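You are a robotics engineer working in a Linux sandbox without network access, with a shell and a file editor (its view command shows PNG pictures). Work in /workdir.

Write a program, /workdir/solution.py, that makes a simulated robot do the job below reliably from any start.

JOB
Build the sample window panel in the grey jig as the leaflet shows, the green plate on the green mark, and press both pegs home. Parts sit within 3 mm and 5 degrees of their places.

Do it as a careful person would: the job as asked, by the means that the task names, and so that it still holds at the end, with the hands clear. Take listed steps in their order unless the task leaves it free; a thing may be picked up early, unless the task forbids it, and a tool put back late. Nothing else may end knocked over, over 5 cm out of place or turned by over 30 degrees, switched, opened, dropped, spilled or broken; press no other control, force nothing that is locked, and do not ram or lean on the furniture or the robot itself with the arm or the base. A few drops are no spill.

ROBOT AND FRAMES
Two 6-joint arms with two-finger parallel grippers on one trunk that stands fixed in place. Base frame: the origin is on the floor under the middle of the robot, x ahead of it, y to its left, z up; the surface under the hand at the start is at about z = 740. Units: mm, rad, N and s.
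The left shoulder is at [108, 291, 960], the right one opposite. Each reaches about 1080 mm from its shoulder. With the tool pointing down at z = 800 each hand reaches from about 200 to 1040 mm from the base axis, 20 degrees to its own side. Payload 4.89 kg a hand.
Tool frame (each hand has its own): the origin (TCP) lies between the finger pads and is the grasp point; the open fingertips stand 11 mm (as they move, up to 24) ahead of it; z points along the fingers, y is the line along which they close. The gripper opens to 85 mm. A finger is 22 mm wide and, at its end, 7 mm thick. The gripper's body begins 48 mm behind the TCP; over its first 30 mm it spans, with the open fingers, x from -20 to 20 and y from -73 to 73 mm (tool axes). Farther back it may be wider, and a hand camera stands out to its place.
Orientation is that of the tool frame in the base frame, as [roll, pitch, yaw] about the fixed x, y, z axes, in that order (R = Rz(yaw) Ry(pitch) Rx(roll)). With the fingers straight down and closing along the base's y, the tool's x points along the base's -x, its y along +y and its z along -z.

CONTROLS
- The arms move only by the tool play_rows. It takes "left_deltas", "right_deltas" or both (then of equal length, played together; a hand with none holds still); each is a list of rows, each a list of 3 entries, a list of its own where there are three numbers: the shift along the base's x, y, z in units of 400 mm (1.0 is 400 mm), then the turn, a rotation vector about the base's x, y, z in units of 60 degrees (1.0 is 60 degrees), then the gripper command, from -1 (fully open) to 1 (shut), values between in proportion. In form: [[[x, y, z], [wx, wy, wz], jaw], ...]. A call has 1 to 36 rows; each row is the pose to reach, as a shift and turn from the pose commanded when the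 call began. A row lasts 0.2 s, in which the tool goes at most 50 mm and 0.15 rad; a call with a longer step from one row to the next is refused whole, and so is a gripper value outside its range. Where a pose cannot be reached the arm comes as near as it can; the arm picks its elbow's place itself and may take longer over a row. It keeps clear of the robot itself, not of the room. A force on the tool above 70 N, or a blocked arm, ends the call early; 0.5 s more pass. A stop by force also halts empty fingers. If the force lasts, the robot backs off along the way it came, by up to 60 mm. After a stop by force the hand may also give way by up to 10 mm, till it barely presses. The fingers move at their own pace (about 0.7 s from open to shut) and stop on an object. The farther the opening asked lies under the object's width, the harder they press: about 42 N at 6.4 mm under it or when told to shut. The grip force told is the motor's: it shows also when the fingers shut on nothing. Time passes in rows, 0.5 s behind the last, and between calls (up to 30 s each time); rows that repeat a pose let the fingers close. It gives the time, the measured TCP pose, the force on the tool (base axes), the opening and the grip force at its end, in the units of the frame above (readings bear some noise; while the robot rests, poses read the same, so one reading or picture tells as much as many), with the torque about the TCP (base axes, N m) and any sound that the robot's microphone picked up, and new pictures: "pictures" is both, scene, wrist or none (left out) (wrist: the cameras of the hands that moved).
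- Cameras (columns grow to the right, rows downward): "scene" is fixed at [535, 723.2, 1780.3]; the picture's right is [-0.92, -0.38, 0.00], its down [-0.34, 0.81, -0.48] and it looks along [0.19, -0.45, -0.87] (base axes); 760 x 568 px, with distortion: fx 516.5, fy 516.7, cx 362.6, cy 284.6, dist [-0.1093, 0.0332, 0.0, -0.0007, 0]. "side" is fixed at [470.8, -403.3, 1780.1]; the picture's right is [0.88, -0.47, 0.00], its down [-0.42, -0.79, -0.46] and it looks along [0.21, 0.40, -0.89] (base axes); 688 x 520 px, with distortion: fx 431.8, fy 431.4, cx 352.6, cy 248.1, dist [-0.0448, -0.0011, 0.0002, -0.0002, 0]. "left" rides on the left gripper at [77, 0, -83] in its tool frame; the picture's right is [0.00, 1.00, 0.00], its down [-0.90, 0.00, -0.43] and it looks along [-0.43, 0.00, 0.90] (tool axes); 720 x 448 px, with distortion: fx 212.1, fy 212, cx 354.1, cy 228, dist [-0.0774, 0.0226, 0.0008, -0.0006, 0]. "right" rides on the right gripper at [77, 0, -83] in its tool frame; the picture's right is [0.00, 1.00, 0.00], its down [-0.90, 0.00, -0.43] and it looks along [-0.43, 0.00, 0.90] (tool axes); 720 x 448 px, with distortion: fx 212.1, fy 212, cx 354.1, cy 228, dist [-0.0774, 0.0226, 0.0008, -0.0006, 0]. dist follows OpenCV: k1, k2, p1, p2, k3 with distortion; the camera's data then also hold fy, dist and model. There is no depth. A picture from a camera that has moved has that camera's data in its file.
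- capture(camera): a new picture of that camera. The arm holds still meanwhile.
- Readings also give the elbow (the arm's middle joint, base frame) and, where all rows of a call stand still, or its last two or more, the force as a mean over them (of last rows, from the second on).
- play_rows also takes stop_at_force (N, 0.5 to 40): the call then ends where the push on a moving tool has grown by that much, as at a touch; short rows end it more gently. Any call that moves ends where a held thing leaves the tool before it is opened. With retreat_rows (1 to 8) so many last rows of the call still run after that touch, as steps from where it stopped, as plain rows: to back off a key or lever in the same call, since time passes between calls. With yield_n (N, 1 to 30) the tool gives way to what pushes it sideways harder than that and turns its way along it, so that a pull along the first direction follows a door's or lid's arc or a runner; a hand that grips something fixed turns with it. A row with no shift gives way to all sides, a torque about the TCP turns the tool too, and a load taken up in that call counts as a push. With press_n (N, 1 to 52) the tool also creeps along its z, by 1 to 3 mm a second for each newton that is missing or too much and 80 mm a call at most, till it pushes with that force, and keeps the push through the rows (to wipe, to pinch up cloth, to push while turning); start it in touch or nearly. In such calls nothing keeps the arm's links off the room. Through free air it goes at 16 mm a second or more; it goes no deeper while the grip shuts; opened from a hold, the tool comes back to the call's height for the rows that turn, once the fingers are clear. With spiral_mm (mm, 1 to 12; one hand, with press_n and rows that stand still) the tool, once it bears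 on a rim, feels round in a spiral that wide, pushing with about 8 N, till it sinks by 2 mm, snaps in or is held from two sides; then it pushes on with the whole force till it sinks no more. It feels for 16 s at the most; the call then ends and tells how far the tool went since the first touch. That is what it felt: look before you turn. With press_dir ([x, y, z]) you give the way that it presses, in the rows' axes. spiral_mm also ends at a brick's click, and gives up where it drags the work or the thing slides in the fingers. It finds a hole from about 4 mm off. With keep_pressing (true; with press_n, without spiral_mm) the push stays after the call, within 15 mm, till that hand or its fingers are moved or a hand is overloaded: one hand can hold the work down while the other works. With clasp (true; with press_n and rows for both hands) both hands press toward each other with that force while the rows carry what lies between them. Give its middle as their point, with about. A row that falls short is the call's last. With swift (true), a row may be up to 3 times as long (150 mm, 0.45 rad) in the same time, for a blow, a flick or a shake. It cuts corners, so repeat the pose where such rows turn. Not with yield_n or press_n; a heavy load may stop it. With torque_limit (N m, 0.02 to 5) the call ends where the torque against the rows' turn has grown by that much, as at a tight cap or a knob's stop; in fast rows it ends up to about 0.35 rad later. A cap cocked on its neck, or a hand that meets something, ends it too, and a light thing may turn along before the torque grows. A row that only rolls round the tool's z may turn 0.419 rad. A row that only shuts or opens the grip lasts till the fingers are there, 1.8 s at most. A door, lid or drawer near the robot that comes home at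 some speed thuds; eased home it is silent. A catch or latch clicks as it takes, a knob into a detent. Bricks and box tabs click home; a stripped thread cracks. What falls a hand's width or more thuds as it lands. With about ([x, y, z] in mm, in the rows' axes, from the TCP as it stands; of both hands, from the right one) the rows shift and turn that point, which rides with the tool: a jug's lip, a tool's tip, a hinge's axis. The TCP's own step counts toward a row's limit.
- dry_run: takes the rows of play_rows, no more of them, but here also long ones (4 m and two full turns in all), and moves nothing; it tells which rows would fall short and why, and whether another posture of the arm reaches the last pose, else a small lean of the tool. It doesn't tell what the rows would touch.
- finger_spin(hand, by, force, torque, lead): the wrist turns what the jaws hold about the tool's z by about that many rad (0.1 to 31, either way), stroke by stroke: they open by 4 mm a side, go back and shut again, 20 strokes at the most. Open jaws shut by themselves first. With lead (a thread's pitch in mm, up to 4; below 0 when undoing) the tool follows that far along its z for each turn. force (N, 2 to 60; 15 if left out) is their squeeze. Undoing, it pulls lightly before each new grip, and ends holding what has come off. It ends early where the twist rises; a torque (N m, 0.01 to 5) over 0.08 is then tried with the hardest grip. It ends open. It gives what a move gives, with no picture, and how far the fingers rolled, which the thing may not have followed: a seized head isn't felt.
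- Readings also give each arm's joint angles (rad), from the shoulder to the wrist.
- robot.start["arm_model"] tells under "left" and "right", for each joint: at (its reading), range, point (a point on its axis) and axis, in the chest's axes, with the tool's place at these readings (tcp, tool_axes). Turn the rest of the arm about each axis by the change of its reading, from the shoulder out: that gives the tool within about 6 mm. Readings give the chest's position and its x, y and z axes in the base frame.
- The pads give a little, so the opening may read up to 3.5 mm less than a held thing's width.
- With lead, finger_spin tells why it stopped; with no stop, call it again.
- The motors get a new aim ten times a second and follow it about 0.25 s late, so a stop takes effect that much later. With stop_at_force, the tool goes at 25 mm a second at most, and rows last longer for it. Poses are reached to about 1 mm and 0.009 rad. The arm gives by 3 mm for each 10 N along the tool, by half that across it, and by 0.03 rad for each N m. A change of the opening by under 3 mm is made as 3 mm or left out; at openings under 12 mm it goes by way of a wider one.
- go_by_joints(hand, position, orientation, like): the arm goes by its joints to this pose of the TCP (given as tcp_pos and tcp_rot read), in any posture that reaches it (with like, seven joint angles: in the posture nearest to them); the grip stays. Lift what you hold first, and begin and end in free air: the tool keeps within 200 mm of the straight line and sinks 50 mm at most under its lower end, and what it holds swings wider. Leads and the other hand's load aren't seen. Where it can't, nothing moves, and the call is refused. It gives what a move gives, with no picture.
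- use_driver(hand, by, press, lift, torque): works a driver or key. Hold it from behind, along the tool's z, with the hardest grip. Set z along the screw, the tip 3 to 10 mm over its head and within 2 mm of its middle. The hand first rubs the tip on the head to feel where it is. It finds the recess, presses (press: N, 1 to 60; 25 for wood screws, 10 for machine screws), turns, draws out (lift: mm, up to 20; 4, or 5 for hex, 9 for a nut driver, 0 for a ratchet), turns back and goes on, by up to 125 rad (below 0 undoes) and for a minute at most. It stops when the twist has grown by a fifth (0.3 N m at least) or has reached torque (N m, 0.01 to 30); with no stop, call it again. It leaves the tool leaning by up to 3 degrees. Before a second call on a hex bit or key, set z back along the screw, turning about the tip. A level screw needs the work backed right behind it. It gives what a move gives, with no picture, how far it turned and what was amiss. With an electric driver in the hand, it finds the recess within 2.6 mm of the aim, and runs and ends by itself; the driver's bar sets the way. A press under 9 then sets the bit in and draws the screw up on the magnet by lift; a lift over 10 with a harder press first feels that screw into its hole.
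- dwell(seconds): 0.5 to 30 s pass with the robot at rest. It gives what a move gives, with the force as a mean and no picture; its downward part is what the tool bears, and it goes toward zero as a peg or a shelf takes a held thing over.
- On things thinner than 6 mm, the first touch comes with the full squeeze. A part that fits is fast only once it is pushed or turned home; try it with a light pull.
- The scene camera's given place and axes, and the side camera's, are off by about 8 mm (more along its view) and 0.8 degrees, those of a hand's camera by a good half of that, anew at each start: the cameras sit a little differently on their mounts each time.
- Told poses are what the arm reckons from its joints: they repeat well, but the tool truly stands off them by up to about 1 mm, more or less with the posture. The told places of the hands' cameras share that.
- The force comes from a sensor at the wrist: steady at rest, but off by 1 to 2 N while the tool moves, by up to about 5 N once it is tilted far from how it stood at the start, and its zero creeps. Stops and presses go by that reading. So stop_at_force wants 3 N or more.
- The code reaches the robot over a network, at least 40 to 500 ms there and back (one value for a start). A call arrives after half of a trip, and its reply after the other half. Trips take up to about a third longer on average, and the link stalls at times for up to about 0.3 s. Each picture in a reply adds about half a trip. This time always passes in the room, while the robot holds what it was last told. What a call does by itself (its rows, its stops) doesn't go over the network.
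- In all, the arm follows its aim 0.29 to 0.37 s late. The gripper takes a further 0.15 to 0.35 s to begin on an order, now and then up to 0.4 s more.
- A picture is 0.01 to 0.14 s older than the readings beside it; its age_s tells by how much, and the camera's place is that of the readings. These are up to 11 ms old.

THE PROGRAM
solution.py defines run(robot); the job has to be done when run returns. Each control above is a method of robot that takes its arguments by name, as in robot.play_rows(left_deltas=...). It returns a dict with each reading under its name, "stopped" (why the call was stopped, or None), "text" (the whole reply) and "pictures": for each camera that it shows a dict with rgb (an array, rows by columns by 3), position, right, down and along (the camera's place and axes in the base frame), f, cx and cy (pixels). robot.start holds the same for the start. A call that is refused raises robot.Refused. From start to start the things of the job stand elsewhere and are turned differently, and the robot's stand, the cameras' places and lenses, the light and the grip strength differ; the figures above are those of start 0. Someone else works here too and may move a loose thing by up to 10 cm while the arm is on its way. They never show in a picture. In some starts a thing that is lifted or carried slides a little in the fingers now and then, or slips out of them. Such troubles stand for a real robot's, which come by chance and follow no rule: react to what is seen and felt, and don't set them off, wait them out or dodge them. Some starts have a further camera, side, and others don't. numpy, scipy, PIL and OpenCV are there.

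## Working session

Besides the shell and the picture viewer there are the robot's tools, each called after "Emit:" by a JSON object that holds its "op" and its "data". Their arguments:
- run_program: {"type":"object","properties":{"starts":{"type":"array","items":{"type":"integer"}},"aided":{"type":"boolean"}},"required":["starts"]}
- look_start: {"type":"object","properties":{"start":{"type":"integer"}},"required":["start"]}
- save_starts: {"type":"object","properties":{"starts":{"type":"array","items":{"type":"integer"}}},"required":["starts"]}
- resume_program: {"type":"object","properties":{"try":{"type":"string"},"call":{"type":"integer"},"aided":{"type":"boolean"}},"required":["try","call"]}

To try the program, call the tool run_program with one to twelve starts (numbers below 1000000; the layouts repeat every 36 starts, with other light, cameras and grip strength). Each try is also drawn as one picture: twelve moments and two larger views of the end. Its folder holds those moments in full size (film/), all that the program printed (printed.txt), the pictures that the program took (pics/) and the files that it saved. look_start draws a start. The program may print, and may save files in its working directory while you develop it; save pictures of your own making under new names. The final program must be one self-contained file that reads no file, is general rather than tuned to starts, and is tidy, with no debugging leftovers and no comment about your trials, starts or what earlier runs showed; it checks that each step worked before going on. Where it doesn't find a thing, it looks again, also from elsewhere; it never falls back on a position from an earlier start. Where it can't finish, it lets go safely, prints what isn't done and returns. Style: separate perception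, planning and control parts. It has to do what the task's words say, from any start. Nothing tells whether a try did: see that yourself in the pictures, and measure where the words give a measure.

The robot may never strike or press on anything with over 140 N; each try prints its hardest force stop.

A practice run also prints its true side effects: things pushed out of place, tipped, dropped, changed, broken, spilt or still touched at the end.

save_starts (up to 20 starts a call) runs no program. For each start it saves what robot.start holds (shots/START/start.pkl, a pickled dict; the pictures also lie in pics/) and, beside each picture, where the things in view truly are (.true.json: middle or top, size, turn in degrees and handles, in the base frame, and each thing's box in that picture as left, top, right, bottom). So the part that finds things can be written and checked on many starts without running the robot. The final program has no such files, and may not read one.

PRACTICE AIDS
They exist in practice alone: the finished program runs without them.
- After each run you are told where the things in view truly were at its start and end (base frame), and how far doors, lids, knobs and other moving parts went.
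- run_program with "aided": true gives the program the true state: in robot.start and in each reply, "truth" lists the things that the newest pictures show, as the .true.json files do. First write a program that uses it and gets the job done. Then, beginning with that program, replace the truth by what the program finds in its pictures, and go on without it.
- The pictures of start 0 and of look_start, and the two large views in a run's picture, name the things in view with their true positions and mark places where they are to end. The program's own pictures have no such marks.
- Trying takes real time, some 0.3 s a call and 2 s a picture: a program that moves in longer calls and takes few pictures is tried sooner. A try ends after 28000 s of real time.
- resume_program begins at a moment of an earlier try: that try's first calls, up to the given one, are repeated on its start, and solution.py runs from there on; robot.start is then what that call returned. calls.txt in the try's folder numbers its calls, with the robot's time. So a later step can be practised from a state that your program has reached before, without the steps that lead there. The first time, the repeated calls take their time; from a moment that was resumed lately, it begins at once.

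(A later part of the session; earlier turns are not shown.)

```bash
cd /workdir; cat src/e_scene.py src/f_kinematics.py src/g_planning.py
```

```text
# ======================================================================================
# Perception: what is known of the bench
# ======================================================================================

Kind = namedtuple("Kind", "name shape material count")
SOLE = Kind("sole plate", PLATE, "green", 1)
HEAD = Kind("head plate", PLATE, "pine", 1)
STUDS = Kind("stud", STUD, "pine", 2)
TRIMMERS = Kind("trimmer", TRIMMER, "pine", 2)
BLOCKS = Kind("insulation block", BLOCK, "brown", 2)
SHEATHING = Kind("board", BOARD, "pine", 1)
PEGS = Kind("peg", PEG, "brown", 2)
PEG_STAND = Kind("peg stand", STAND, "pine", 1)

HALF_TURN = flat_pose(0, 0, 0, np.pi)
TURNED_OVER = pose(rotation=expm(Y * np.pi))
CRISP_EDGES = ("top", "hole", "rim", "label", "mark")  # those that no shadow blurs
BATTEN_HEIGHT = 32.0
PANEL_HEIGHT = TIMBER_HEIGHT + BOARD_THICKNESS


class Part(Body):
    def __init__(self, kind, T):
        super().__init__(kind.shape, T)
        self.kind, self.seated = kind, False

    @property
    def centre(self):
        return self.T[:3, 3]


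def is_level(shape, T):
    """Whether a part lies the way it does on the table at the start."""
    return T[2, 2] > (0.95 if shape is PEG else 0.9993)


def lying(shape, T):
    """The pose of a part that lies level over a pose on some surface."""
    return T @ (PEG_LYING if shape is PEG else pose(Z * shape.size[2] / 2))


def footing(shape, T):
    """The pose on its surface of a part that lies level."""
    return T @ inv(lying(shape, np.eye(4)))


def nearest_views(views, body, count=4):
    """The views that show most of a body, and largest."""
    def worth(view):
        shown = len(visible_edges(body, view, tags=CRISP_EDGES)[0])
        return shown * max(unit(view.eye - body.T[:3, 3])[2], 0) / norm(view.eye - body.T[:3, 3])
    return sorted(views, key=worth, reverse=True)[:count]


class Scene:
    def __init__(self, jig):
        self.jig, self.parts = jig, []

    @property
    def floor_z(self):
        return self.jig.T[2, 3]

    @property
    def table_z(self):
        return self.floor_z - JIG_THICKNESS

    @property
    def bodies(self):
        return [self.jig] + self.parts

    @property
    def bench(self):
        """The x and y ranges in which parts may lie."""
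        x, y = self.jig.T[:2, 3]
        return (x - 380, x + 470), (y - 700, y + 700)

    def surfaces(self, kind):
        """The heights at which a part of this kind may lie, the usual one first."""
        others = {SHEATHING: [self.table_z], PEGS: [self.floor_z, self.floor_z + PANEL_HEIGHT]}.get(kind, [self.floor_z])
        return [self.table_z + BATTEN_HEIGHT * (kind is SHEATHING)] + others

    def seated(self, *kinds):
        return [part for part in self.parts if part.seated and (part.kind in kinds or not kinds)]

    def loose(self, *kinds):
        return [part for part in self.parts if not part.seated and (part.kind in kinds or not kinds)]

    def missing(self, kind):
        return kind.count - sum(part.kind is kind for part in self.parts)

    def discover(self, kind, views, area=None, surface=None):
        """Adds those parts of a kind that lie level in the views and that are not known yet."""
        surface, size = surface or self.surfaces(kind)[0], kind.shape.size
        if kind is PEGS:
            guesses = PlaneMap(views, surface + 10, area or self.bench, brownness, self.parts).pegs(8)
        else:
            plane = PlaneMap(views, surface + size[2], area or self.bench, woodiness, self.parts)
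            guesses = plane.boards(2) if kind is SHEATHING else plane.rectangles(*size[:2], 5)
        for guess in guesses:
            part = Part(kind, lying(kind.shape, flat_pose(*guess[:2, 3], surface, yaw_of(guess))))
            if self.missing(kind) and all(norm(part.centre - other.centre) > min(size[1], 35) for other in self.parts):
                near = nearest_views(views, part)
                if self.refit(part, near, 6) and self.material(part, near) == kind.material:
                    self.parts.append(part)

    @staticmethod
    def material(part, views):
        x, _, z = part.shape.size / 2
        spot = ((-15, 12), (-2, 2), 5) if part.kind is PEGS else ((0.2 * x, 0.4 * x), (-8, 8), z)
        if part.kind is SHEATHING:
            spot = (0.4 * x, 0.8 * x), (-8, 8), z
        return material_of(median_colour(views, patch(part, *spot)))

    def refit(self, part, views, reach=8):
        """Fits a loose part anew, where it may have been shifted a little. Tells whether the views show it there."""
        others = [body for body in self.bodies if body is not part]
        guesses, level = [part.T], is_level(part.shape, part.T)
        if level and part.shape in (PLATE, STUD, PEG):
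            guesses.append(lying(part.shape, footing(part.shape, part.T) @ HALF_TURN))
        doubt = [10, 10, 1.0, 0.003, 0.003, 0.5 if part.kind is PEGS else 0.1] if level else [6, 6, 1.5, 0.02, 0.01, 0.06]
        trials = [Body(part.shape, T) for T in guesses]
        views = [in_brown(view) for view in views] if part.kind is PEGS else views
        shares = [fit_pose(trial, views, doubt, (reach, reach / 2, 3, 2), others, CRISP_EDGES if level else None)
                  for trial in trials]
        if max(shares) < (0.62 if level else 0.5):
            return False
        part.T = trials[np.argmax(shares)].T
        if level:
            foot = footing(part.shape, part.T)
            surface = min(self.surfaces(part.kind), key=lambda z: abs(z - foot[2, 3]))
            if abs(surface - foot[2, 3]) < 4:
                part.T = lying(part.shape, flat_pose(*foot[:2, 3], surface, yaw_of(foot)))
        return True

    def refit_seated(self, part, views):
        """Measures a part that has been put into the jig. Tells whether the views show it there."""
        before = part.T
        share = fit_pose(part, views, [3, 3, 3, 0.004, 0.03, 0.02], (6, 3, 2, 2), self.bodies, CRISP_EDGES)
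        if share < 0.6:
            part.T = before
        return share >= 0.6

# ======================================================================================
# Planning: reach, paths, grasps
# ======================================================================================

class Kinematics:
    """Closed-form reach of one arm, from the model that the robot tells."""

    def __init__(self, model, chest):
        points, axes, tcp = np.array(model["point"]), np.array(model["axis"]), np.array(model["tcp"])
        pitch_axis, pointing = axes[1], np.array(model["tool_axes"])[2]

        def in_arm_plane(vector):
            return norm(vector - pitch_axis * (vector @ pitch_axis))

        self.mirror = np.array([1, np.sign(points[0, 1]), 1])
        self.base = points[0] + chest
        self.hand = (tcp - points[5]) @ pointing
        wrist = tcp - self.hand * pointing
        self.upper, self.fore = in_arm_plane(points[3] - points[1]), in_arm_plane(points[4] - points[3])
        self.link, self.sideways = in_arm_plane(wrist - points[4]), abs((wrist - points[0]) @ pitch_axis)
        self.roll_limit = model["range"][6][1]

    def solve(self, T):
        """The arm's heading, the last joint's angle, the reach to spare and the wrist link's direction."""
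        pointing, tool_x = T[:3, 2] * self.mirror, T[:3, 0] * self.mirror
        wrist = (T[:3, 3] - self.base) * self.mirror - self.hand * pointing
        radius = np.sqrt(max(wrist[0] ** 2 + wrist[1] ** 2 - self.sideways ** 2, 1.0))
        heading = np.arctan2(wrist[1], wrist[0]) + np.arctan2(self.sideways, radius)
        outward = np.array([np.cos(heading), np.sin(heading), 0])
        pitch = np.arctan2(-pointing[2], pointing @ outward)
        link = outward * np.sin(pitch) + Z * np.cos(pitch)
        stretch = np.hypot(radius - self.link * np.sin(pitch), wrist[2] - self.link * np.cos(pitch))
        roll = np.arctan2(np.cross(link, tool_x) @ pointing, -link @ tool_x)
        return heading, roll, min(self.upper + self.fore - stretch, stretch - 250, radius - 280), link * self.mirror

    def wrist_spheres(self, T):
        """Centres and radii of spheres that fill the wrist at a tool pose."""
        heading, _, _, link = self.solve(T)
        sideways = np.array([-np.sin(heading), np.cos(heading), 0]) * self.mirror
        wrist = T[:3, 3] - self.hand * T[:3, 2]
        centres = [wrist + T[:3, 2] * s for s in (90, 45, 0, -25)] + [wrist - link * self.link / 2]
        centres += [wrist - link * self.link + sideways * s for s in (0, 45, 90, 135)] + [wrist - link * (self.link + 25)]
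        return np.array(centres), 44.0

    def reaches(self, T, spare=6.0):
        _, roll, left_over, _ = self.solve(T)
        return left_over >= spare and abs(roll) < self.roll_limit - 0.08

    def coordinates(self, T):
        """Position, lean and a yaw that is continuous over the last joint's range."""
        lean = turn_between(-Z, T[:3, 2])
        heading, roll, _, _ = self.solve(T)
        about = self.mirror[1] * (roll + heading)
        return np.r_[T[:3, 3], lean[:2], about + wrap(yaw_of(expm(-lean) @ T[:3, :3] @ DOWN) - about)]

    def line(self, start, goal, shift=45.0, turn=0.14, ease=True):
        """Tool poses from start to goal, at most shift and turn apart."""
        a, b = self.coordinates(start), self.coordinates(goal)
        span = b - a
        rows = max(norm(span[:3]) / shift, (norm(span[3:5]) + abs(span[5])) / turn)
        count = max(1, int(np.ceil(rows + (2 if ease and rows > 1 else 0))))
        paces = np.minimum(np.minimum(np.arange(1, count + 1), np.arange(count, 0, -1)) / 3, 1) if ease else np.ones(count)
        steps = a + span * (np.cumsum(paces) / paces.sum())[:, None]
        return [pose(c[:3], expm([c[3], c[4], 0]) @ expm(Z * c[5]) @ DOWN) for c in steps]


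def tool_pose(position, yaw=0.0, pitch=0.0, roll=0.0):
    """The tool pointing down, turned by yaw; a positive pitch leans its tip away from its camera."""
    return pose(position, expm(Z * yaw) @ expm(-Y * pitch) @ expm(X * roll) @ DOWN)


def clearance(scene, points, radii=0.0, without=None, enough=30.0):
    """How far spheres stay from the table and from all on it, but for one part."""
    radii = np.broadcast_to(radii, len(points))
    least = min(enough, (points[:, 2] - radii).min() - scene.table_z)
    middle = points.mean(0)
    spread = (norm(points - middle, axis=1) + radii).max()
    for body in scene.bodies + [Body(LEAFLET, scene.jig.T)]:
        to_body = inv(body.T)
        if body is without or box_distance(body.shape.hull, apply(to_body, [middle]))[0] > spread + least:
            continue
        local = apply(to_body, points)
        near = box_distance(body.shape.hull, local) - radii < least
        if near.any():
            least = min(least, (box_distance(body.shape.boxes, local[near]) - radii[near]).min())
    return least


def arm_clearance(scene, arm, tool, opening, without=None):
    """How far the hand and the wrist stay from everything but one part."""
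    hand = clearance(scene, apply(tool, hand_bulk(round(opening))), without=without)
    return min(hand, clearance(scene, *arm.kinematics.wrist_spheres(tool)) - 8)


def part_clearance(scene, part, T):
    return clearance(scene, apply(T, part.shape.bulk), without=part)


def within_reach(arm, tool, spare=10.0):
    """The pose itself, or the nearest one toward the arm's base that it reaches."""
    inward = unit((arm.kinematics.base - tool[:3, 3]) * [1, 1, 0])
    for distance in np.arange(0, 400, 5.0):
        if arm.kinematics.solve(shifted(tool, inward * distance))[2] >= spare:
            return shifted(tool, inward * distance)
    return tool


def plan_route(scene, arm, goal):
    """Rows that take the hand, with what it holds, to a pose without touching anything; None if there are none."""
    start, held = arm.aim, arm.held

    def room(tool):
        hand = arm_clearance(scene, arm, tool, arm.opening, held)
        return min(hand, part_clearance(scene, held, tool @ arm.hold)) if held else hand

    def waypoint(tool, z, pull):
        inward = unit((arm.kinematics.base - tool[:3, 3]) * [1, 1, 0])
        return within_reach(arm, shifted(tool, Z * (z - tool[2, 3]) + inward * pull))

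    need = min(20.0, room(start) - 1, room(goal) - 1)
    top = max(start[2, 3], goal[2, 3])
    detours = [[]] + [[waypoint(start, top + lift, pull), waypoint(goal, top + lift, pull)]
                      for lift, pull in ((0, 0), (30, 0), (30, 70), (90, 0), (90, 160), (170, 250))]
    for detour in detours:
        stops = [start] + detour + [goal]
        rows = [T for a, b in zip(stops, stops[1:]) if norm(difference(a, b)) > 1e-6 for T in arm.kinematics.line(a, b)]
        if all(arm.kinematics.solve(T)[2] > 0 and room(T) >= need for T in rows):
            return rows
    return None


Grasp = namedtuple("Grasp", "tool width opening face cost")  # in the part's frame; face: the side the hand comes from
Move = namedtuple("Move", "arm part grasp goal cost final")
LIFT = 85.0  # how far a part is raised to clear its neighbours
PEG_START = 15.0  # how deep a peg is set into its hole before it is let go


def beam_grasps(kind, fetching):
    """Ways to hold a beam, or the board by a rail. Those for fetching it need not be fit for seating it."""
    sites, depths, pitches = [(s, 0, abs(s) / 14) for s in (0, -18, 18, -36, 36)], {28.0: 0, 16.0: 2.5}, (0, 8, 16, 24)
    if kind is SHEATHING:
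        sites, depths, pitches = [(s, side * 80.75, abs(s) / 14) for s in (0, -25, 25) for side in (-1, 1)], {7.5: 0}, (0, 10)
    elif kind is BLOCKS and not fetching:
        sites, depths, pitches = sites[:3], {11.0: 0}, (0, 8)
    leans = [(sign * pitch, 0) for pitch in pitches + (34, 45) * fetching for sign in (1, -1)][1:]
    if fetching:
        leans += [(pitch, roll) for pitch in (0, -20, 20, -35, 35) for roll in (-8, 8, -15, 15, -22, 22)]
    for quarter in range(4 if fetching else 1):
        side = pose(rotation=expm(X * quarter * np.pi / 2))
        width, height = np.abs(kind.shape.size @ side[:3, 1:3])
        width = 38.5 if kind is SHEATHING else width
        for (x, y, site_cost), depth, (pitch, roll), yaw, gap in itertools.product(sites, depths, leans, (0, np.pi), (5, 3)):
            tool = tool_pose((x, y, height / 2 - depth), yaw, rad(pitch), rad(roll)) @ pose((0, 0, -finger_tip(width)))
            opening = (width + 2 * gap) / np.cos(rad(roll)) + 1.5 * depth * np.sin(rad(abs(roll)))
            cost = site_cost + depths[depth] + abs(pitch) / 6 + abs(roll) / 2.5 + (gap < 5)
            if opening < 85:
                yield Grasp(side @ tool, width, opening, side[:3, 2], cost)


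def peg_grasps(fetching):
    """Ways to hold a lying peg: to seat it, by its head and leaning toward its tip; to fetch it, also end to end."""
    head = apply(PEG_LYING, X * (PEG_HEAD - PEG.size[0]) / 2)
    if fetching:
        sites = (head, 0, 2 * PEG_HEAD_RADIUS, 0), (Z * head[2], 90, PEG.size[0], 2)
        leans = itertools.product((0, -12, 12, -24, 24, -35, 35, -45, 45, -52, 52), (0, -9, 9), (0, -16, 16))
        ways = [(site, yaw + skew, width, lean, roll, cost + abs(lean) / 12 + abs(roll) / 3 + abs(skew) / 4)
                for (lean, roll, skew), (site, yaw, width, cost) in itertools.product(leans, sites) if not (yaw and roll)]
    else:
        ways = [(head, 0, 2 * PEG_HEAD_RADIUS, lean, 0, abs(lean - 42) / 5) for lean in (42, 48, 35, 28, 22)]
    for (site, yaw, width, lean, roll, cost), back, gap in itertools.product(ways, (0, 1), (7, 4.5)):
        pitch, aside = rad(lean) * (-1) ** back, np.clip(lean / 10, -4, 4) * (-1) ** back
        low = (11 - abs(aside)) * abs(np.sin(pitch)) + (width / 2 + gap + 8) * abs(np.sin(rad(roll))) * np.cos(pitch)
        ahead = (site[2] - 2 - low) / np.cos(pitch)
        tool = tool_pose(site, rad(yaw) + back * np.pi, pitch, rad(roll)) @ pose((-aside, 0, ahead - finger_tip(width)))
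        yield Grasp(inv(PEG_LYING) @ tool, width, width + 2 * gap, None, cost + 0.1 * back + (gap < 7))


@functools.lru_cache(maxsize=None)
def grasps_of(kind, fetching):
    return sorted(peg_grasps(fetching) if kind is PEGS else beam_grasps(kind, fetching), key=lambda grasp: grasp.cost)


def way_out(T, grasp):
    """The direction in which the open hand leaves a part at T."""
    return Z if grasp.face is None else T[:3, :3] @ grasp.face


def hold_of(grasp, tool=None):
    """The part's pose in the tool frame once the pads have squared it up; tool is where they truly shut on it."""
    held = inv(grasp.tool if tool is None else tool)
    across = grasp.tool[:3, 1] if grasp.face is None else np.rint(grasp.tool[:3, 1] * 0.75)
    site = apply(held @ grasp.tool, Z * finger_tip(grasp.width))
    return nudged(pose(site), np.r_[0, -site[1], 0, turn_between(held[:3, :3] @ across, Y)]) @ pose(-site) @ held


def can_work_at(scene, arm, part, tool, opening, out=Z):
    """Whether the hand can come to a pose against the direction out, open that wide, and rise from it again."""
    poses = [shifted(tool, offset) for offset in (0, out * 25, out * LIFT, Z * LIFT)]
    return (all(arm.kinematics.reaches(T, 6) for T in poses)
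            and all(arm_clearance(scene, arm, T, opening, part) > (0.3 if part.kind is PEGS else 1.2) for T in poses))


def release_height(part):
    """How far above its seat a part is let go. The fingers do not fit into a bay, nor under a peg's head."""
    return {BLOCKS: 16.0, PEGS: PEG_SHANK - PEG_START}.get(part.kind, 0.0)


def can_release(scene, arm, part, grasp, goal, hold, final):
    tool = shifted(goal, Z * release_height(part) * final) @ inv(hold)
    return can_work_at(scene, arm, part, tool, grasp.width + 8, way_out(goal, grasp))


def plan_direct(scene, arms, part, start, goals, final):
    """The best single move of a part from start to one of the goal poses, or None."""
    for grasp in grasps_of(part.kind, not final):
        pick = start @ grasp.tool
        if pick[2, 2] > -0.55 or all(goal[2, :3] @ grasp.tool[:3, 2] > -0.5 for goal in goals):
            continue
        able = [arm for arm in arms if arm.kinematics.reaches(pick)]
        if not able or box_distance(part.shape.boxes, apply(grasp.tool, hand_bulk(round(grasp.opening)))).min() < 1:
            continue
        hold, out = hold_of(grasp), way_out(start, grasp)
        able = [arm for arm in able if can_work_at(scene, arm, part, pick, grasp.opening, out)]
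        options = []
        for arm, goal in itertools.product(able, goals):
            place = goal @ inv(hold)
            if place[2, 2] < -0.5 and arm.kinematics.reaches(place):
                turn = abs(arm.kinematics.solve(pick)[1] - arm.kinematics.solve(place)[1])
                options.append((turn + norm(place[:3, 3] - arm.kinematics.base) / 300, arm, goal))
        if options and part_clearance(scene, part, shifted(pick @ hold, Z * LIFT)) > 3:
            for _, arm, goal in sorted(options, key=lambda option: option[0]):
                if can_release(scene, arm, part, grasp, goal, hold, final):
                    return Move(arm, part, grasp, goal, grasp.cost, final)
    return None


# How a beam may rest on the table, by the number of quarter turns in the hand that bring it upright from there.
RESTS = [[np.zeros(3)], [Y * np.pi / 2, -Y * np.pi / 2], [X * np.pi / 2, -X * np.pi / 2, X * np.pi]]


def staging_places(scene, part, turns=0):
    """Free places on the table in front of the jig, where both arms reach a part."""
    yaws = (90, -90, 60, -60, 120, -120) + (0, 180, 30, -30, 150, -150) * (turns == 1 or part.kind is PEGS)
    for y, yaw, rest in itertools.product((0, 120, -120, 240, -240), yaws, RESTS[turns]):
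        foot = scene.jig.T @ flat_pose(-235, y, -JIG_THICKNESS, rad(yaw))
        height = np.abs(expm(rest)[2]) @ part.shape.size / 2
        T = foot @ pose(Z * height, expm(rest)) if turns else lying(part.shape, foot)
        around = apply(T, part.shape.bulk) * [1, 1, 0] + Z * (scene.table_z + 30)
        if clearance(scene, around, without=part) > 25:
            yield T


def plan_move(scene, arms, part, goals, start=None, most_turns=2):
    """The next move of a part toward one of its goals: straight there, or first to a better place or way up."""
    start = part.T if start is None else start
    best = None
    if part.kind is SHEATHING or is_level(part.shape, start):
        best = plan_direct(scene, arms, part, start, goals, True)
    if part.kind is SHEATHING or (best and best.cost < 5):
        return best
    for turns in range(1 if best or part.kind is PEGS else most_turns + 1):
        places = list(itertools.islice(staging_places(scene, part, turns), 26)) if most_turns >= 0 else []
        for _ in range(8):
            fetch = plan_direct(scene, arms, part, start, places, False) if places else None
            if not fetch:
                break
            onward = plan_move(scene, arms, part, goals, fetch.goal, turns - 1)
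            if onward and (turns or onward.cost < 5):
                cost = fetch.cost + onward.cost + 4
                return best if best and best.cost <= cost else fetch._replace(cost=cost)
            places = [place for place in places if place is not fetch.goal]
    return best


def seats_of(scene, kind):
    """The poses in which a next part of this kind belongs, from the measured parts that take it."""
    def spanning(a, b):
        """The pose midway between two points, its x axis from the first to the second."""
        return flat_pose(*(a + b)[:2] / 2, kind.shape.size[2] / 2, np.arctan2(*(b - a)[1::-1]))

    def notch(part, distance, axis, side):
        """The middle of the floor of that notch of a seated part which lies on the given side."""
        floors = [(end * distance, TIMBER_WIDTH / 2 - NOTCH_DEPTH, 0) for end in (-1, 1)]
        return max(apply(inv(scene.jig.T) @ part.T, floors), key=lambda point: point[axis] * side)

    def in_order(parts, axis):
        return sorted(parts, key=lambda part: (inv(scene.jig.T) @ part.T)[axis, 3])

    if kind in (SOLE, HEAD):
        seats = [flat_pose(0, 0, 0, np.pi * (kind is SOLE)) @ pose((0, -PLATE_AT, TIMBER_HEIGHT / 2))]
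    elif kind is STUDS:
        plates = in_order(scene.seated(SOLE, HEAD), 1)
        seats = [spanning(*[notch(plate, STUD_AT, 0, side) for plate in plates][::side]) for side in (1, -1)]
    elif kind is TRIMMERS:
        studs = in_order(scene.seated(STUDS), 0)
        seats = [spanning(*[notch(stud, TRIMMER_AT, 1, side) for stud in studs]) for side in (1, -1)]
    elif kind is BLOCKS:
        frame = [(inv(scene.jig.T) @ part.T)[:3, 3] for part in scene.seated(SOLE, HEAD, TRIMMERS)]
        x = np.mean([(inv(scene.jig.T) @ stud.T)[0, 3] for stud in scene.seated(STUDS)])
        seats = [flat_pose(x, np.mean([p[1] for p in frame if p[1] * side > 0]), kind.shape.size[2] / 2) for side in (1, -1)]
    elif kind is PEGS:
        holes = apply(inv(scene.jig.T) @ scene.seated(SHEATHING)[0].T, [(s * PLATE_AT, 0, 0) for s in (-1, 1)])
        home = pose(Z * (PANEL_HEIGHT + (PEG_HEAD - PEG_SHANK) / 2), expm(Y * np.pi / 2))
        seats = [flat_pose(*hole[:2], 0, yaw) @ home for hole in holes for yaw in rad(np.arange(0, 360, 30))]
    else:
        holes = [(inv(scene.jig.T) @ plate.T)[:3, 3] for plate in scene.seated(SOLE, HEAD)]
        seats = [shifted(spanning(*holes), Z * TIMBER_HEIGHT)]
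    seats = [scene.jig.T @ seat for seat in seats]
    seats = [seat for seat in seats if all(norm(seat[:3, 3] - part.centre) > 30 for part in scene.seated(kind))]
    return seats if kind.shape in (PLATE, STUD, PEG) else seats + [seat @ HALF_TURN for seat in seats]


class Entry:
    """Poses of a part that is cocked over a close seat, so that the bottom corner toward a given point leads."""

    def __init__(self, part, seat, toward):
        self.seat, self.length = seat, part.shape.size[0]
        self.rim = POCKET_DEPTH if part.shape is PLATE else TIMBER_HEIGHT
        self.signs = np.where(apply(inv(seat), toward)[:2] < 0, -1, 1)
        self.corner = part.shape.size / 2 * [*self.signs, -1]
        self.outward = (seat[:3, :2] * self.signs).T

    def pose(self, along, across, depth, rise=0.0, roll=0.0):
        """The corner lies that far outward of its place and under the rim; the other end is raised by rise."""
        turn = expm([-self.signs[1] * roll, self.signs[0] * rise / self.length, 0])
        return self.seat @ pose(self.corner + [*self.signs * [along, across], self.rim - depth], turn) @ pose(-self.corner)


def straight(start, end, count=3, rest=3):
    """Poses in even steps from start to end, and some more in which the arm comes to rest."""
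    return [nudged(start, difference(end, start) * min(i / count, 1)) for i in range(1, count + rest + 1)]


def rocking(start, end, length, sway=1.7, stride=1.3):
    """Poses that walk a part down a close fit from start to end.

    An end that rubs on its wall catches there. So the part is leaned against each end wall in turn,
    and only its free end is lowered.
    """
    step = difference(end, start)
    strokes = int(np.ceil(max(norm(step[:3]) / stride, 2)))
    rows, tilt = [start], 0.0
    for i in range(strokes):
        side = (-1) ** i
        rows += straight(rows[-1], nudged(start, step * i / strokes) @ on_foot(side * sway, tilt), 2, 0)
        tilt = -side * stride / length
        rows += straight(rows[-1], nudged(start, step * (i + 1) / strokes) @ on_foot(side * sway, tilt), 1, 1)
    return rows[1:] + straight(rows[-1], end, 2, 2)


def on_foot(shift, tilt):
    """A lengthwise shift of a part's underside, and a tilt about it."""
    return pose((shift, 0, -TIMBER_HEIGHT / 2), expm(Y * tilt)) @ pose(Z * TIMBER_HEIGHT / 2)
```

```bash
cd /workdir; cat src/m_control.py src/n_skills.py
```

```text
# ======================================================================================
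# Control: one arm with its gripper and camera
# ======================================================================================

COMPLIANCE = np.array([0.15, 0.15, 0.3])  # mm for each N, in the tool's axes


class Trouble(Exception):
    """A step did not work out."""


class Link:
    """The robot and its newest readings."""

    def __init__(self, robot):
        self.robot, self.readings = robot, dict(robot.start)

    def call(self, name, **arguments):
        try:
            reply = getattr(self.robot, name)(**arguments)
        except self.robot.Refused as refusal:
            raise Trouble(f"{name} was refused: {refusal}") from refusal
        self.readings.update(reply)
        return reply


class Arm:
    """Rows count from the commanded pose, which is not told: aim keeps track of it."""

    def __init__(self, link, side):
        self.link, self.side = link, side
        self.kinematics = Kinematics(link.readings["arm_model"][side], np.array(link.readings["chest position"]))
        self.mount = Mount()
        self.jaw = 1 - 2 * min(self.opening, 85.0) / 85
        self.aim, self.landings = self.tool, 1
        self.free_force = self.force
        self.held, self.hold = None, None  # the part in the fingers, and its pose in the tool frame
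        self.grain = None

    def reading(self, name):
        return self.link.readings[f"{self.side}_{name}"]

    @property
    def told_tool(self):
        return pose(self.reading("tcp_pos"), Rotation.from_euler("xyz", self.reading("tcp_rot")).as_matrix())

    @property
    def tool(self):
        return self.mount.arm_error @ self.told_tool

    @property
    def pads(self):
        return self.tool @ pose(Z * 9)

    def take(self, part, hold):
        self.held, self.hold, part.T = part, hold, self.tool @ hold

    def set_error(self, error):
        """Takes on how the poses that this arm tells are off."""
        self.aim = error @ inv(self.mount.arm_error) @ self.aim
        self.mount.arm_error = error

    @property
    def opening(self):
        return float(self.reading("grip_width"))

    @property
    def force(self):
        return np.array(self.reading("contact_force"))

    @property
    def push(self):
        """The force that has come up since the last move through free air."""
        return self.force - self.free_force

    def play(self, poses, **options):
        """Plays tool poses as rows. Tells why the robot stopped early, if it did."""
        stopped = None
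        while poses and not stopped:
            turns = [norm(difference(T, self.aim)[3:]) for T in poses[:36]]
            count = next((i + 1 for i, turn in enumerate(turns) if turn > 2.8), len(turns))
            steps = [difference(T, self.aim) for T in poses[:count]]
            rows = [[(s[:3] / 400).tolist(), (s[3:] / rad(60)).tolist(), float(self.jaw)] for s in steps]
            stopped = self.link.call("play_rows", **{f"{self.side}_deltas": rows}, **options)["stopped"]
            self.aim, poses = poses[count - 1], poses[count:]
        axes = self.tool[:3, :3]
        unloaded = shifted(self.tool, -axes @ (COMPLIANCE * (self.push @ axes)))
        if stopped or "press_n" in options or norm(difference(unloaded, self.aim)[:3]) > 4:
            self.aim, self.landings = unloaded, 1
        if self.held:
            self.held.T = self.tool @ self.hold
            if self.opening < 6 or "left the tool" in (stopped or ""):
                lost, self.held = self.held, None
                raise Trouble(f"the {lost.kind.name} has slipped out of the fingers")
        return stopped

    def follow(self, poses):
        """Plays rows through free air. Each landing there tells a little more of the commanded pose."""
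        stopped = self.play(poses)
        if stopped:
            raise Trouble(f"the {self.side} arm was stopped: {stopped}")
        self.free_force = self.force
        self.landings = min(self.landings + 1, 8)
        self.aim = nudged(self.aim, difference(self.tool, self.aim) / self.landings)

    def move(self, goal, shift=45.0):
        self.follow(self.kinematics.line(self.aim, goal, shift))

    def feel(self, goal, force, step=5.0):
        """Goes toward a pose till the push grows by force. Tells whether it met something."""
        return bool(self.play(self.kinematics.line(self.aim, goal, step, ease=False), stop_at_force=force))

    def ask_opening(self, width):
        """Sets the opening that the next rows carry."""
        self.jaw = float(np.clip(1 - 2 * width / 85, -1, 1))

    def set_opening(self, width):
        self.ask_opening(width)
        self.play([self.aim])

    def look(self):
        picture = self.link.call("capture", camera=self.side)["pictures"][self.side]
        fingers_hide = self.held is None or self.held.shape in (BOARD, PEG)
        return View(picture, self.mount, self.told_tool, gripper_boxes(self.opening)[:None if fingers_hide else 2])



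# ======================================================================================
# Control: skills
# ======================================================================================

GIVE = 0.8  # mm for each N by which the foot of a held part yields


class Snag(Trouble):
    """A held part did not go into its seat."""


class Skills:
    def __init__(self, robot):
        self.link = Link(robot)
        self.left, self.right = self.arms = Arm(self.link, "left"), Arm(self.link, "right")
        self.scene = None

    # ---- moving about ----

    def parking(self, arm):
        return tool_pose(np.array([420, 540, 1050]) * arm.kinematics.mirror)

    def park(self, arm):
        if norm(arm.aim[:3, 3] - self.parking(arm)[:3, 3]) > 20:
            self.go(arm, self.parking(arm))

    def go(self, arm, goal):
        rows = plan_route(self.scene, arm, goal) if self.scene else arm.kinematics.line(arm.aim, goal)
        if rows is None:
            raise Trouble(f"the {arm.side} arm has no free way")
        if rows:
            arm.follow(rows)

    def travel(self, arm, goal):
        """Takes one hand to a pose, with the other out of its way."""
        self.park(self.right if arm is self.left else self.left)
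        self.go(arm, goal)

    def look_from(self, arm, tool):
        self.travel(arm, within_reach(arm, tool))
        return arm.look()

    def nearest_arm(self, point):
        """The arm that is nearest to a point, and the heading from its base to there."""
        arm = min(self.arms, key=lambda arm: norm(point - arm.kinematics.base))
        return arm, np.arctan2(*(point - arm.kinematics.base)[1::-1])

    # ---- taking and leaving ----

    def check_place(self, part, view):
        """Updates a loose part and its neighbours from a view, in which it has to be where it was."""
        if not self.scene.refit(part, [view]):
            raise Trouble(f"the {part.kind.name} is not where it was")
        for other in self.scene.loose():
            if other is not part and is_level(other.shape, other.T) and norm(other.centre - part.centre) < 200:
                self.scene.refit(other, [view], 5)

    def pick(self, move):
        """Takes a part from in front of the hand and lifts it."""
        arm, part, grasp = move.arm, move.part, move.grasp
        out, tool = way_out(part.T, grasp), part.T @ grasp.tool
        rise = max(apply(part.T, part.shape.bulk) @ out) + 12 - apply(tool, Z * finger_tip(grasp.width)) @ out
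        arm.ask_opening(grasp.opening)
        arm.move(shifted(tool, out * rise))
        self.check_place(part, arm.look())
        tool = part.T @ grasp.tool
        if norm(difference(shifted(tool, out * rise), arm.aim) * [1, 1, 1, 50, 50, 50]) > 2:
            arm.move(shifted(tool, out * rise))
        if arm.feel(tool, 8) and (arm.tool - tool)[:3, 3] @ out > 2.5:
            raise Trouble(f"the fingers met something at the {part.kind.name}")
        arm.set_opening(0)
        log("   gripped", arm.opening, arm.reading("gripper_force"), arm.push)
        if not -4 < arm.opening - grasp.width < 4:
            arm.set_opening(grasp.opening)
            raise Trouble(f"the fingers did not close on the {part.kind.name}")
        arm.take(part, hold_of(grasp, inv(part.T) @ arm.tool))
        if move.final and part.kind is not PEGS:
            arm.grain = Grain(part, arm.look(), arm.pads)
        arm.move(shifted(arm.aim, Z * LIFT), 30)

    def release(self, move):
        arm, out = move.arm, way_out(move.part.T, move.grasp)
        arm.held = None
        arm.set_opening(move.grasp.width + 10)
        arm.move(shifted(arm.aim, out * LIFT), 30)

    def set_down(self, move):
        arm = move.arm
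        tool = move.goal @ inv(arm.hold)
        self.travel(arm, shifted(tool, Z * LIFT))
        arm.move(shifted(tool, Z * 35))
        if not arm.feel(shifted(tool, Z * 8), 5):
            arm.feel(shifted(tool, -Z * 10), 4, 1.8)
        log("   set down", tool_error(arm, tool), arm.push)
        move.part.T = move.goal
        self.release(move)

    def press(self, point, force):
        """Presses down on a point with the shut fingers. Tells how far above it they came to rest."""
        arm, heading = self.nearest_arm(point)
        tool = tool_pose(point + Z * finger_tip(0), heading)
        arm.ask_opening(0)
        self.travel(arm, shifted(tool, Z * 45))
        arm.follow([arm.aim] * 2)
        if arm.feel(shifted(tool, -Z * 8), 4, 3):
            for _ in range(4):
                before = arm.tool[2, 3]
                arm.play([arm.aim] * 8, press_n=force)
                log("   pressed", tool_error(arm, tool), arm.push, arm.link.readings["text"][-200:].replace("\n", " | "))
                if before - arm.tool[2, 3] < 0.7:
                    break
        height = arm.tool[2, 3] - tool[2, 3]
        arm.move(shifted(arm.tool, Z * 60), 20)
        return height

    # ---- seating ----

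    def check_hold(self, arm):
        """Measures how the held part sits in the fingers; gives the angle by which it has swung there."""
        part, before = arm.held, arm.hold
        T = arm.grain.follow(arm.look(), part.T, arm.pads)
        if T is None:
            raise Trouble(f"the {part.kind.name} is not seen in the fingers")
        arm.take(part, inv(arm.tool) @ T)
        log("      hold change", difference(arm.hold, before) * [1, 1, 1, 1e3, 1e3, 1e3])
        return norm(difference(arm.hold, before)[3:])

    def guide(self, arm, poses, force=25):
        """Takes the held part through these poses. Tells whether it was stopped."""
        return bool(arm.play([T @ inv(arm.hold) for T in poses], stop_at_force=force))

    def slide(self, arm, start, way, force):
        """Slides the held part from a pose till it bears on a wall. Tells how far it was sent and where it first touched."""
        for sent in np.arange(1.2, 8, 1.2):
            self.guide(arm, straight(arm.aim @ arm.hold, shifted(start, way * sent)))
            log("      slide", round(sent, 1), tool_error(arm), "F", arm.push @ _state["seat"][:3, :3])
            if -arm.push @ way > force:
                return sent, sent + arm.push @ way * GIVE
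        raise Snag(f"the {arm.held.kind.name} met no wall")

    def enter(self, arm, entry, depth):
        """Starts the held part into its seat corner first, the way one does it by hand. Gives the seat as it was felt.

        The corner dips in well clear of the walls and is slid against the end wall. The other end follows and
        feels for its own wall; then both are slid against the side walls, and the part is righted.
        """
        lengthwise, sideways = entry.outward
        rise, roll, aside = depth + 5, rad(14), -3.5
        arm.move(entry.pose(-2.5, aside, -8, rise, roll) @ inv(arm.hold), 20)
        arm.follow([arm.aim] * 2)
        self.guide(arm, straight(arm.aim @ arm.hold, entry.pose(-2.5, aside, depth, rise, roll), 5, 1))
        sent, first = self.slide(arm, entry.pose(0, aside, depth, rise, roll), lengthwise, 1.8)
        self.guide(arm, straight(arm.aim @ arm.hold, entry.pose(sent, aside, depth, 0, roll), 4, 1))
        _, play = self.slide(arm, entry.pose(first, aside, depth, 0, roll), -lengthwise, 1.8)
        along = first - play / 2
        across = self.slide(arm, entry.pose(along, -2, depth, 0, roll), sideways, 1.6)[1] - 2 + depth * np.tan(roll)
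        self.guide(arm, straight(arm.aim @ arm.hold, entry.pose(along, across + 0.8, depth), 6, 2))
        log("      righted", round(first, 1), round(play, 1), round(across, 1), tool_error(arm), "F", arm.push @ _state["seat"][:3, :3])
        felt = shifted(entry.seat, lengthwise * along + sideways * (across - 0.6))
        self.guide(arm, straight(arm.aim @ arm.hold, shifted(felt, Z * (entry.rim - depth)), 1, 2))
        return felt

    def lower(self, arm, seat, heights):
        """Works the held part down to these heights over its seat, giving way to its side walls."""
        for height in heights:
            stopped = self.guide(arm, rocking(arm.aim @ arm.hold, shifted(seat, Z * height), arm.held.shape.size[0]), 20)
            log("      lowered", height, stopped, tool_error(arm), "F", arm.push @ _state["seat"][:3, :3])
            if self.check_hold(arm) * arm.held.shape.size[0] / 2 > 4 or stopped:
                raise Snag(f"the {arm.held.kind.name} has caught")
            push = arm.push @ seat[:3, 1]
            seat = seat @ pose(Y * np.clip(push - np.clip(push, -0.8, 0.8), -2, 2) * GIVE)
        return seat

    def fit_beam(self, arm, seat, attempt):
        """Takes the held beam from over its seat down into it."""
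        part = arm.held
        entry = Entry(part, seat, arm.kinematics.base)
        if attempt % 2:
            entry = Entry(part, seat, apply(seat, entry.corner * [-1, 1, 1]))
        last = max(release_height(part), 3)
        stages = [height for height in (entry.rim - 14, entry.rim - 36) if height > last + 4]
        seat = self.lower(arm, self.enter(arm, entry, (5.5, 7.0, 4.5)[attempt % 3]), stages + [last])
        if not release_height(part):
            arm.feel(shifted(seat, -Z * 4) @ inv(arm.hold), 7, 1.5)

    def lay_board(self, arm, seat, attempt):
        arm.move(shifted(seat, Z * 16) @ inv(arm.hold), 20)
        arm.feel(shifted(seat, -Z * 4) @ inv(arm.hold), 3.5, 1.5)

    def start_peg(self, arm, seat, attempt):
        """Sets the held peg into its hole, feeling round for it if the tip lands on the rim."""
        goal = shifted(seat, Z * release_height(arm.held)) @ inv(arm.hold)
        arm.move(shifted(goal, Z * (PEG_START + 10)), 20)
        arm.follow([arm.aim] * 2)
        for _ in range(2):
            met = arm.feel(goal, 4, 1.5)
            log("      peg", met, tool_error(arm), arm.push)
            if not met or arm.tool[2, 3] - goal[2, 3] < 3:
                return
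            arm.play([arm.aim] * 3, press_n=8, spiral_mm=4 + 2 * attempt, press_dir=[0, 0, -1])
            log("      spiral", tool_error(arm), arm.push, arm.link.readings["text"][:400].replace("\n", " | "))
            if arm.tool[2, 3] - goal[2, 3] < 3:
                return
            goal = shifted(goal, (arm.tool - goal)[:3, 3] * [1, 1, 0])
        raise Snag("the peg did not find its hole")

    def seat(self, move):
        """Carries the held part to its seat and puts it in."""
        arm, part, seat = move.arm, move.part, move.goal
        put_in = {SHEATHING: self.lay_board, PEGS: self.start_peg}.get(part.kind, self.fit_beam)
        _state["seat"] = seat
        self.travel(arm, shifted(seat, Z * LIFT) @ inv(arm.hold))
        for attempt in range(3):
            if part.kind is not PEGS:
                self.check_hold(arm)
            if not can_release(self.scene, arm, part, move.grasp, seat, arm.hold, True):
                break
            try:
                put_in(arm, seat, attempt)
            except Snag as snag:
                print("Trying again:", snag)
                arm.play(arm.kinematics.line(arm.aim, shifted(arm.aim, Z * (seat[2, 3] + LIFT + 15 - part.centre[2])), 10))
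                continue
            log("   down", tool_error(arm), arm.push)
            part.T, part.seated = seat, True
            return self.release(move)
        raise Trouble(f"the {part.kind.name} does not go in as it is held")

    def confirm(self, move):
        """Makes sure that a part which has been let go in its seat is right down in it."""
        arm, part, seat = move.arm, move.part, move.goal
        x, _, z = part.shape.size / 2
        if part.kind is BLOCKS:
            height = self.press(apply(seat, Z * z), 15)
            log("   block height", round(height, 1))
            home = abs(height) < 3
        elif part.kind is PEGS:
            home = True
        else:
            for _ in range(3):
                seen = self.scene.refit_seated(part, [arm.look()])
                ends = [(x - 25, 0, z), (25 - x, 0, z)]
                off = apply(part.T, ends) - apply(seat, ends)
                log("   seated at", seen, show(inv(self.scene.jig.T) @ part.T), off.ravel())
                home = seen and np.abs(off).max() < (1.6 if part.kind is SHEATHING else 3.0)
                if home or not seen or part.kind is SHEATHING:
                    break
                view_pose = arm.aim
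                self.press(apply(seat, ends)[off[:, 2].argmax()], 20)
                arm.ask_opening(60)
                self.travel(arm, view_pose)
        if not home:
            part.seated = False
            raise Trouble(f"the {part.kind.name} is not home")

    def best_move(self, parts):
        moves = [plan_move(self.scene, self.arms, part, seats_of(self.scene, part.kind)) for part in parts]
        if not any(moves):
            raise Trouble(f"no hand can take the {parts[0].kind.name}")
        return min(filter(None, moves), key=lambda move: move.cost)

    def transfer(self, move):
        """Looks at a part from where it will be taken, plans anew from what is seen, and carries the move out."""
        def hover():
            return shifted(part.T @ move.grasp.tool, way_out(part.T, move.grasp) * LIFT)

        part = move.part
        for _ in range(3):
            arm = move.arm
            arm.ask_opening(85 if is_level(part.shape, part.T) and part.kind is not PEGS else move.grasp.opening)
            self.check_place(part, self.look_from(arm, hover()))
            move = self.best_move([part])
            if move.arm is arm:
                break
        log("move", part.kind.name, gdesc(move), show(part.T))
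        if norm(difference(hover(), move.arm.aim) * [1, 1, 1, 99, 99, 99]) > 25:
            self.travel(move.arm, hover())
        self.pick(move)
        if move.final:
            self.seat(move)
            self.confirm(move)
        else:
            self.set_down(move)

    # ---- setting things right ----

    def put_aside(self, move):
        """Puts the held part down on a free place, so that it can be taken anew."""
        arm, part = move.arm, move.part
        for turns in range(3):
            for place in staging_places(self.scene, part, turns):
                if (place @ inv(arm.hold))[2, 2] < -0.5 and can_release(self.scene, arm, part, move.grasp, place, arm.hold, False):
                    return self.set_down(move._replace(goal=place))
        raise Trouble(f"there is no place to put the {part.kind.name}")

    def back_off(self):
        """Raises a hand that is low, after a step that failed."""
        for arm in self.arms:
            if not arm.held and arm.aim[2, 3] < self.scene.table_z + 170:
                arm.play(arm.kinematics.line(arm.aim, within_reach(arm, shifted(arm.aim, Z * 100), 2), 25))

    def search_near(self, kind, place):
        """Looks for a missing part from several sides of the place where it was last known."""
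        arm, heading = self.nearest_arm(place)
        area = [(value - 260, value + 260) for value in place[:2]]
        arm.ask_opening(85)
        views = []
        for turn, height in ((0, 230), (1.3, 260), (-1.3, 260), (0, 330)):
            tool = tool_pose([*place[:2], self.scene.table_z + height], heading + turn)
            views.append(self.look_from(arm, shifted(tool, -40 * tool[:3, 0] * np.sign(abs(turn)))))
            if len(views) > 1:
                self.scene.discover(kind, views, area)
            if not self.scene.missing(kind):
                return
```

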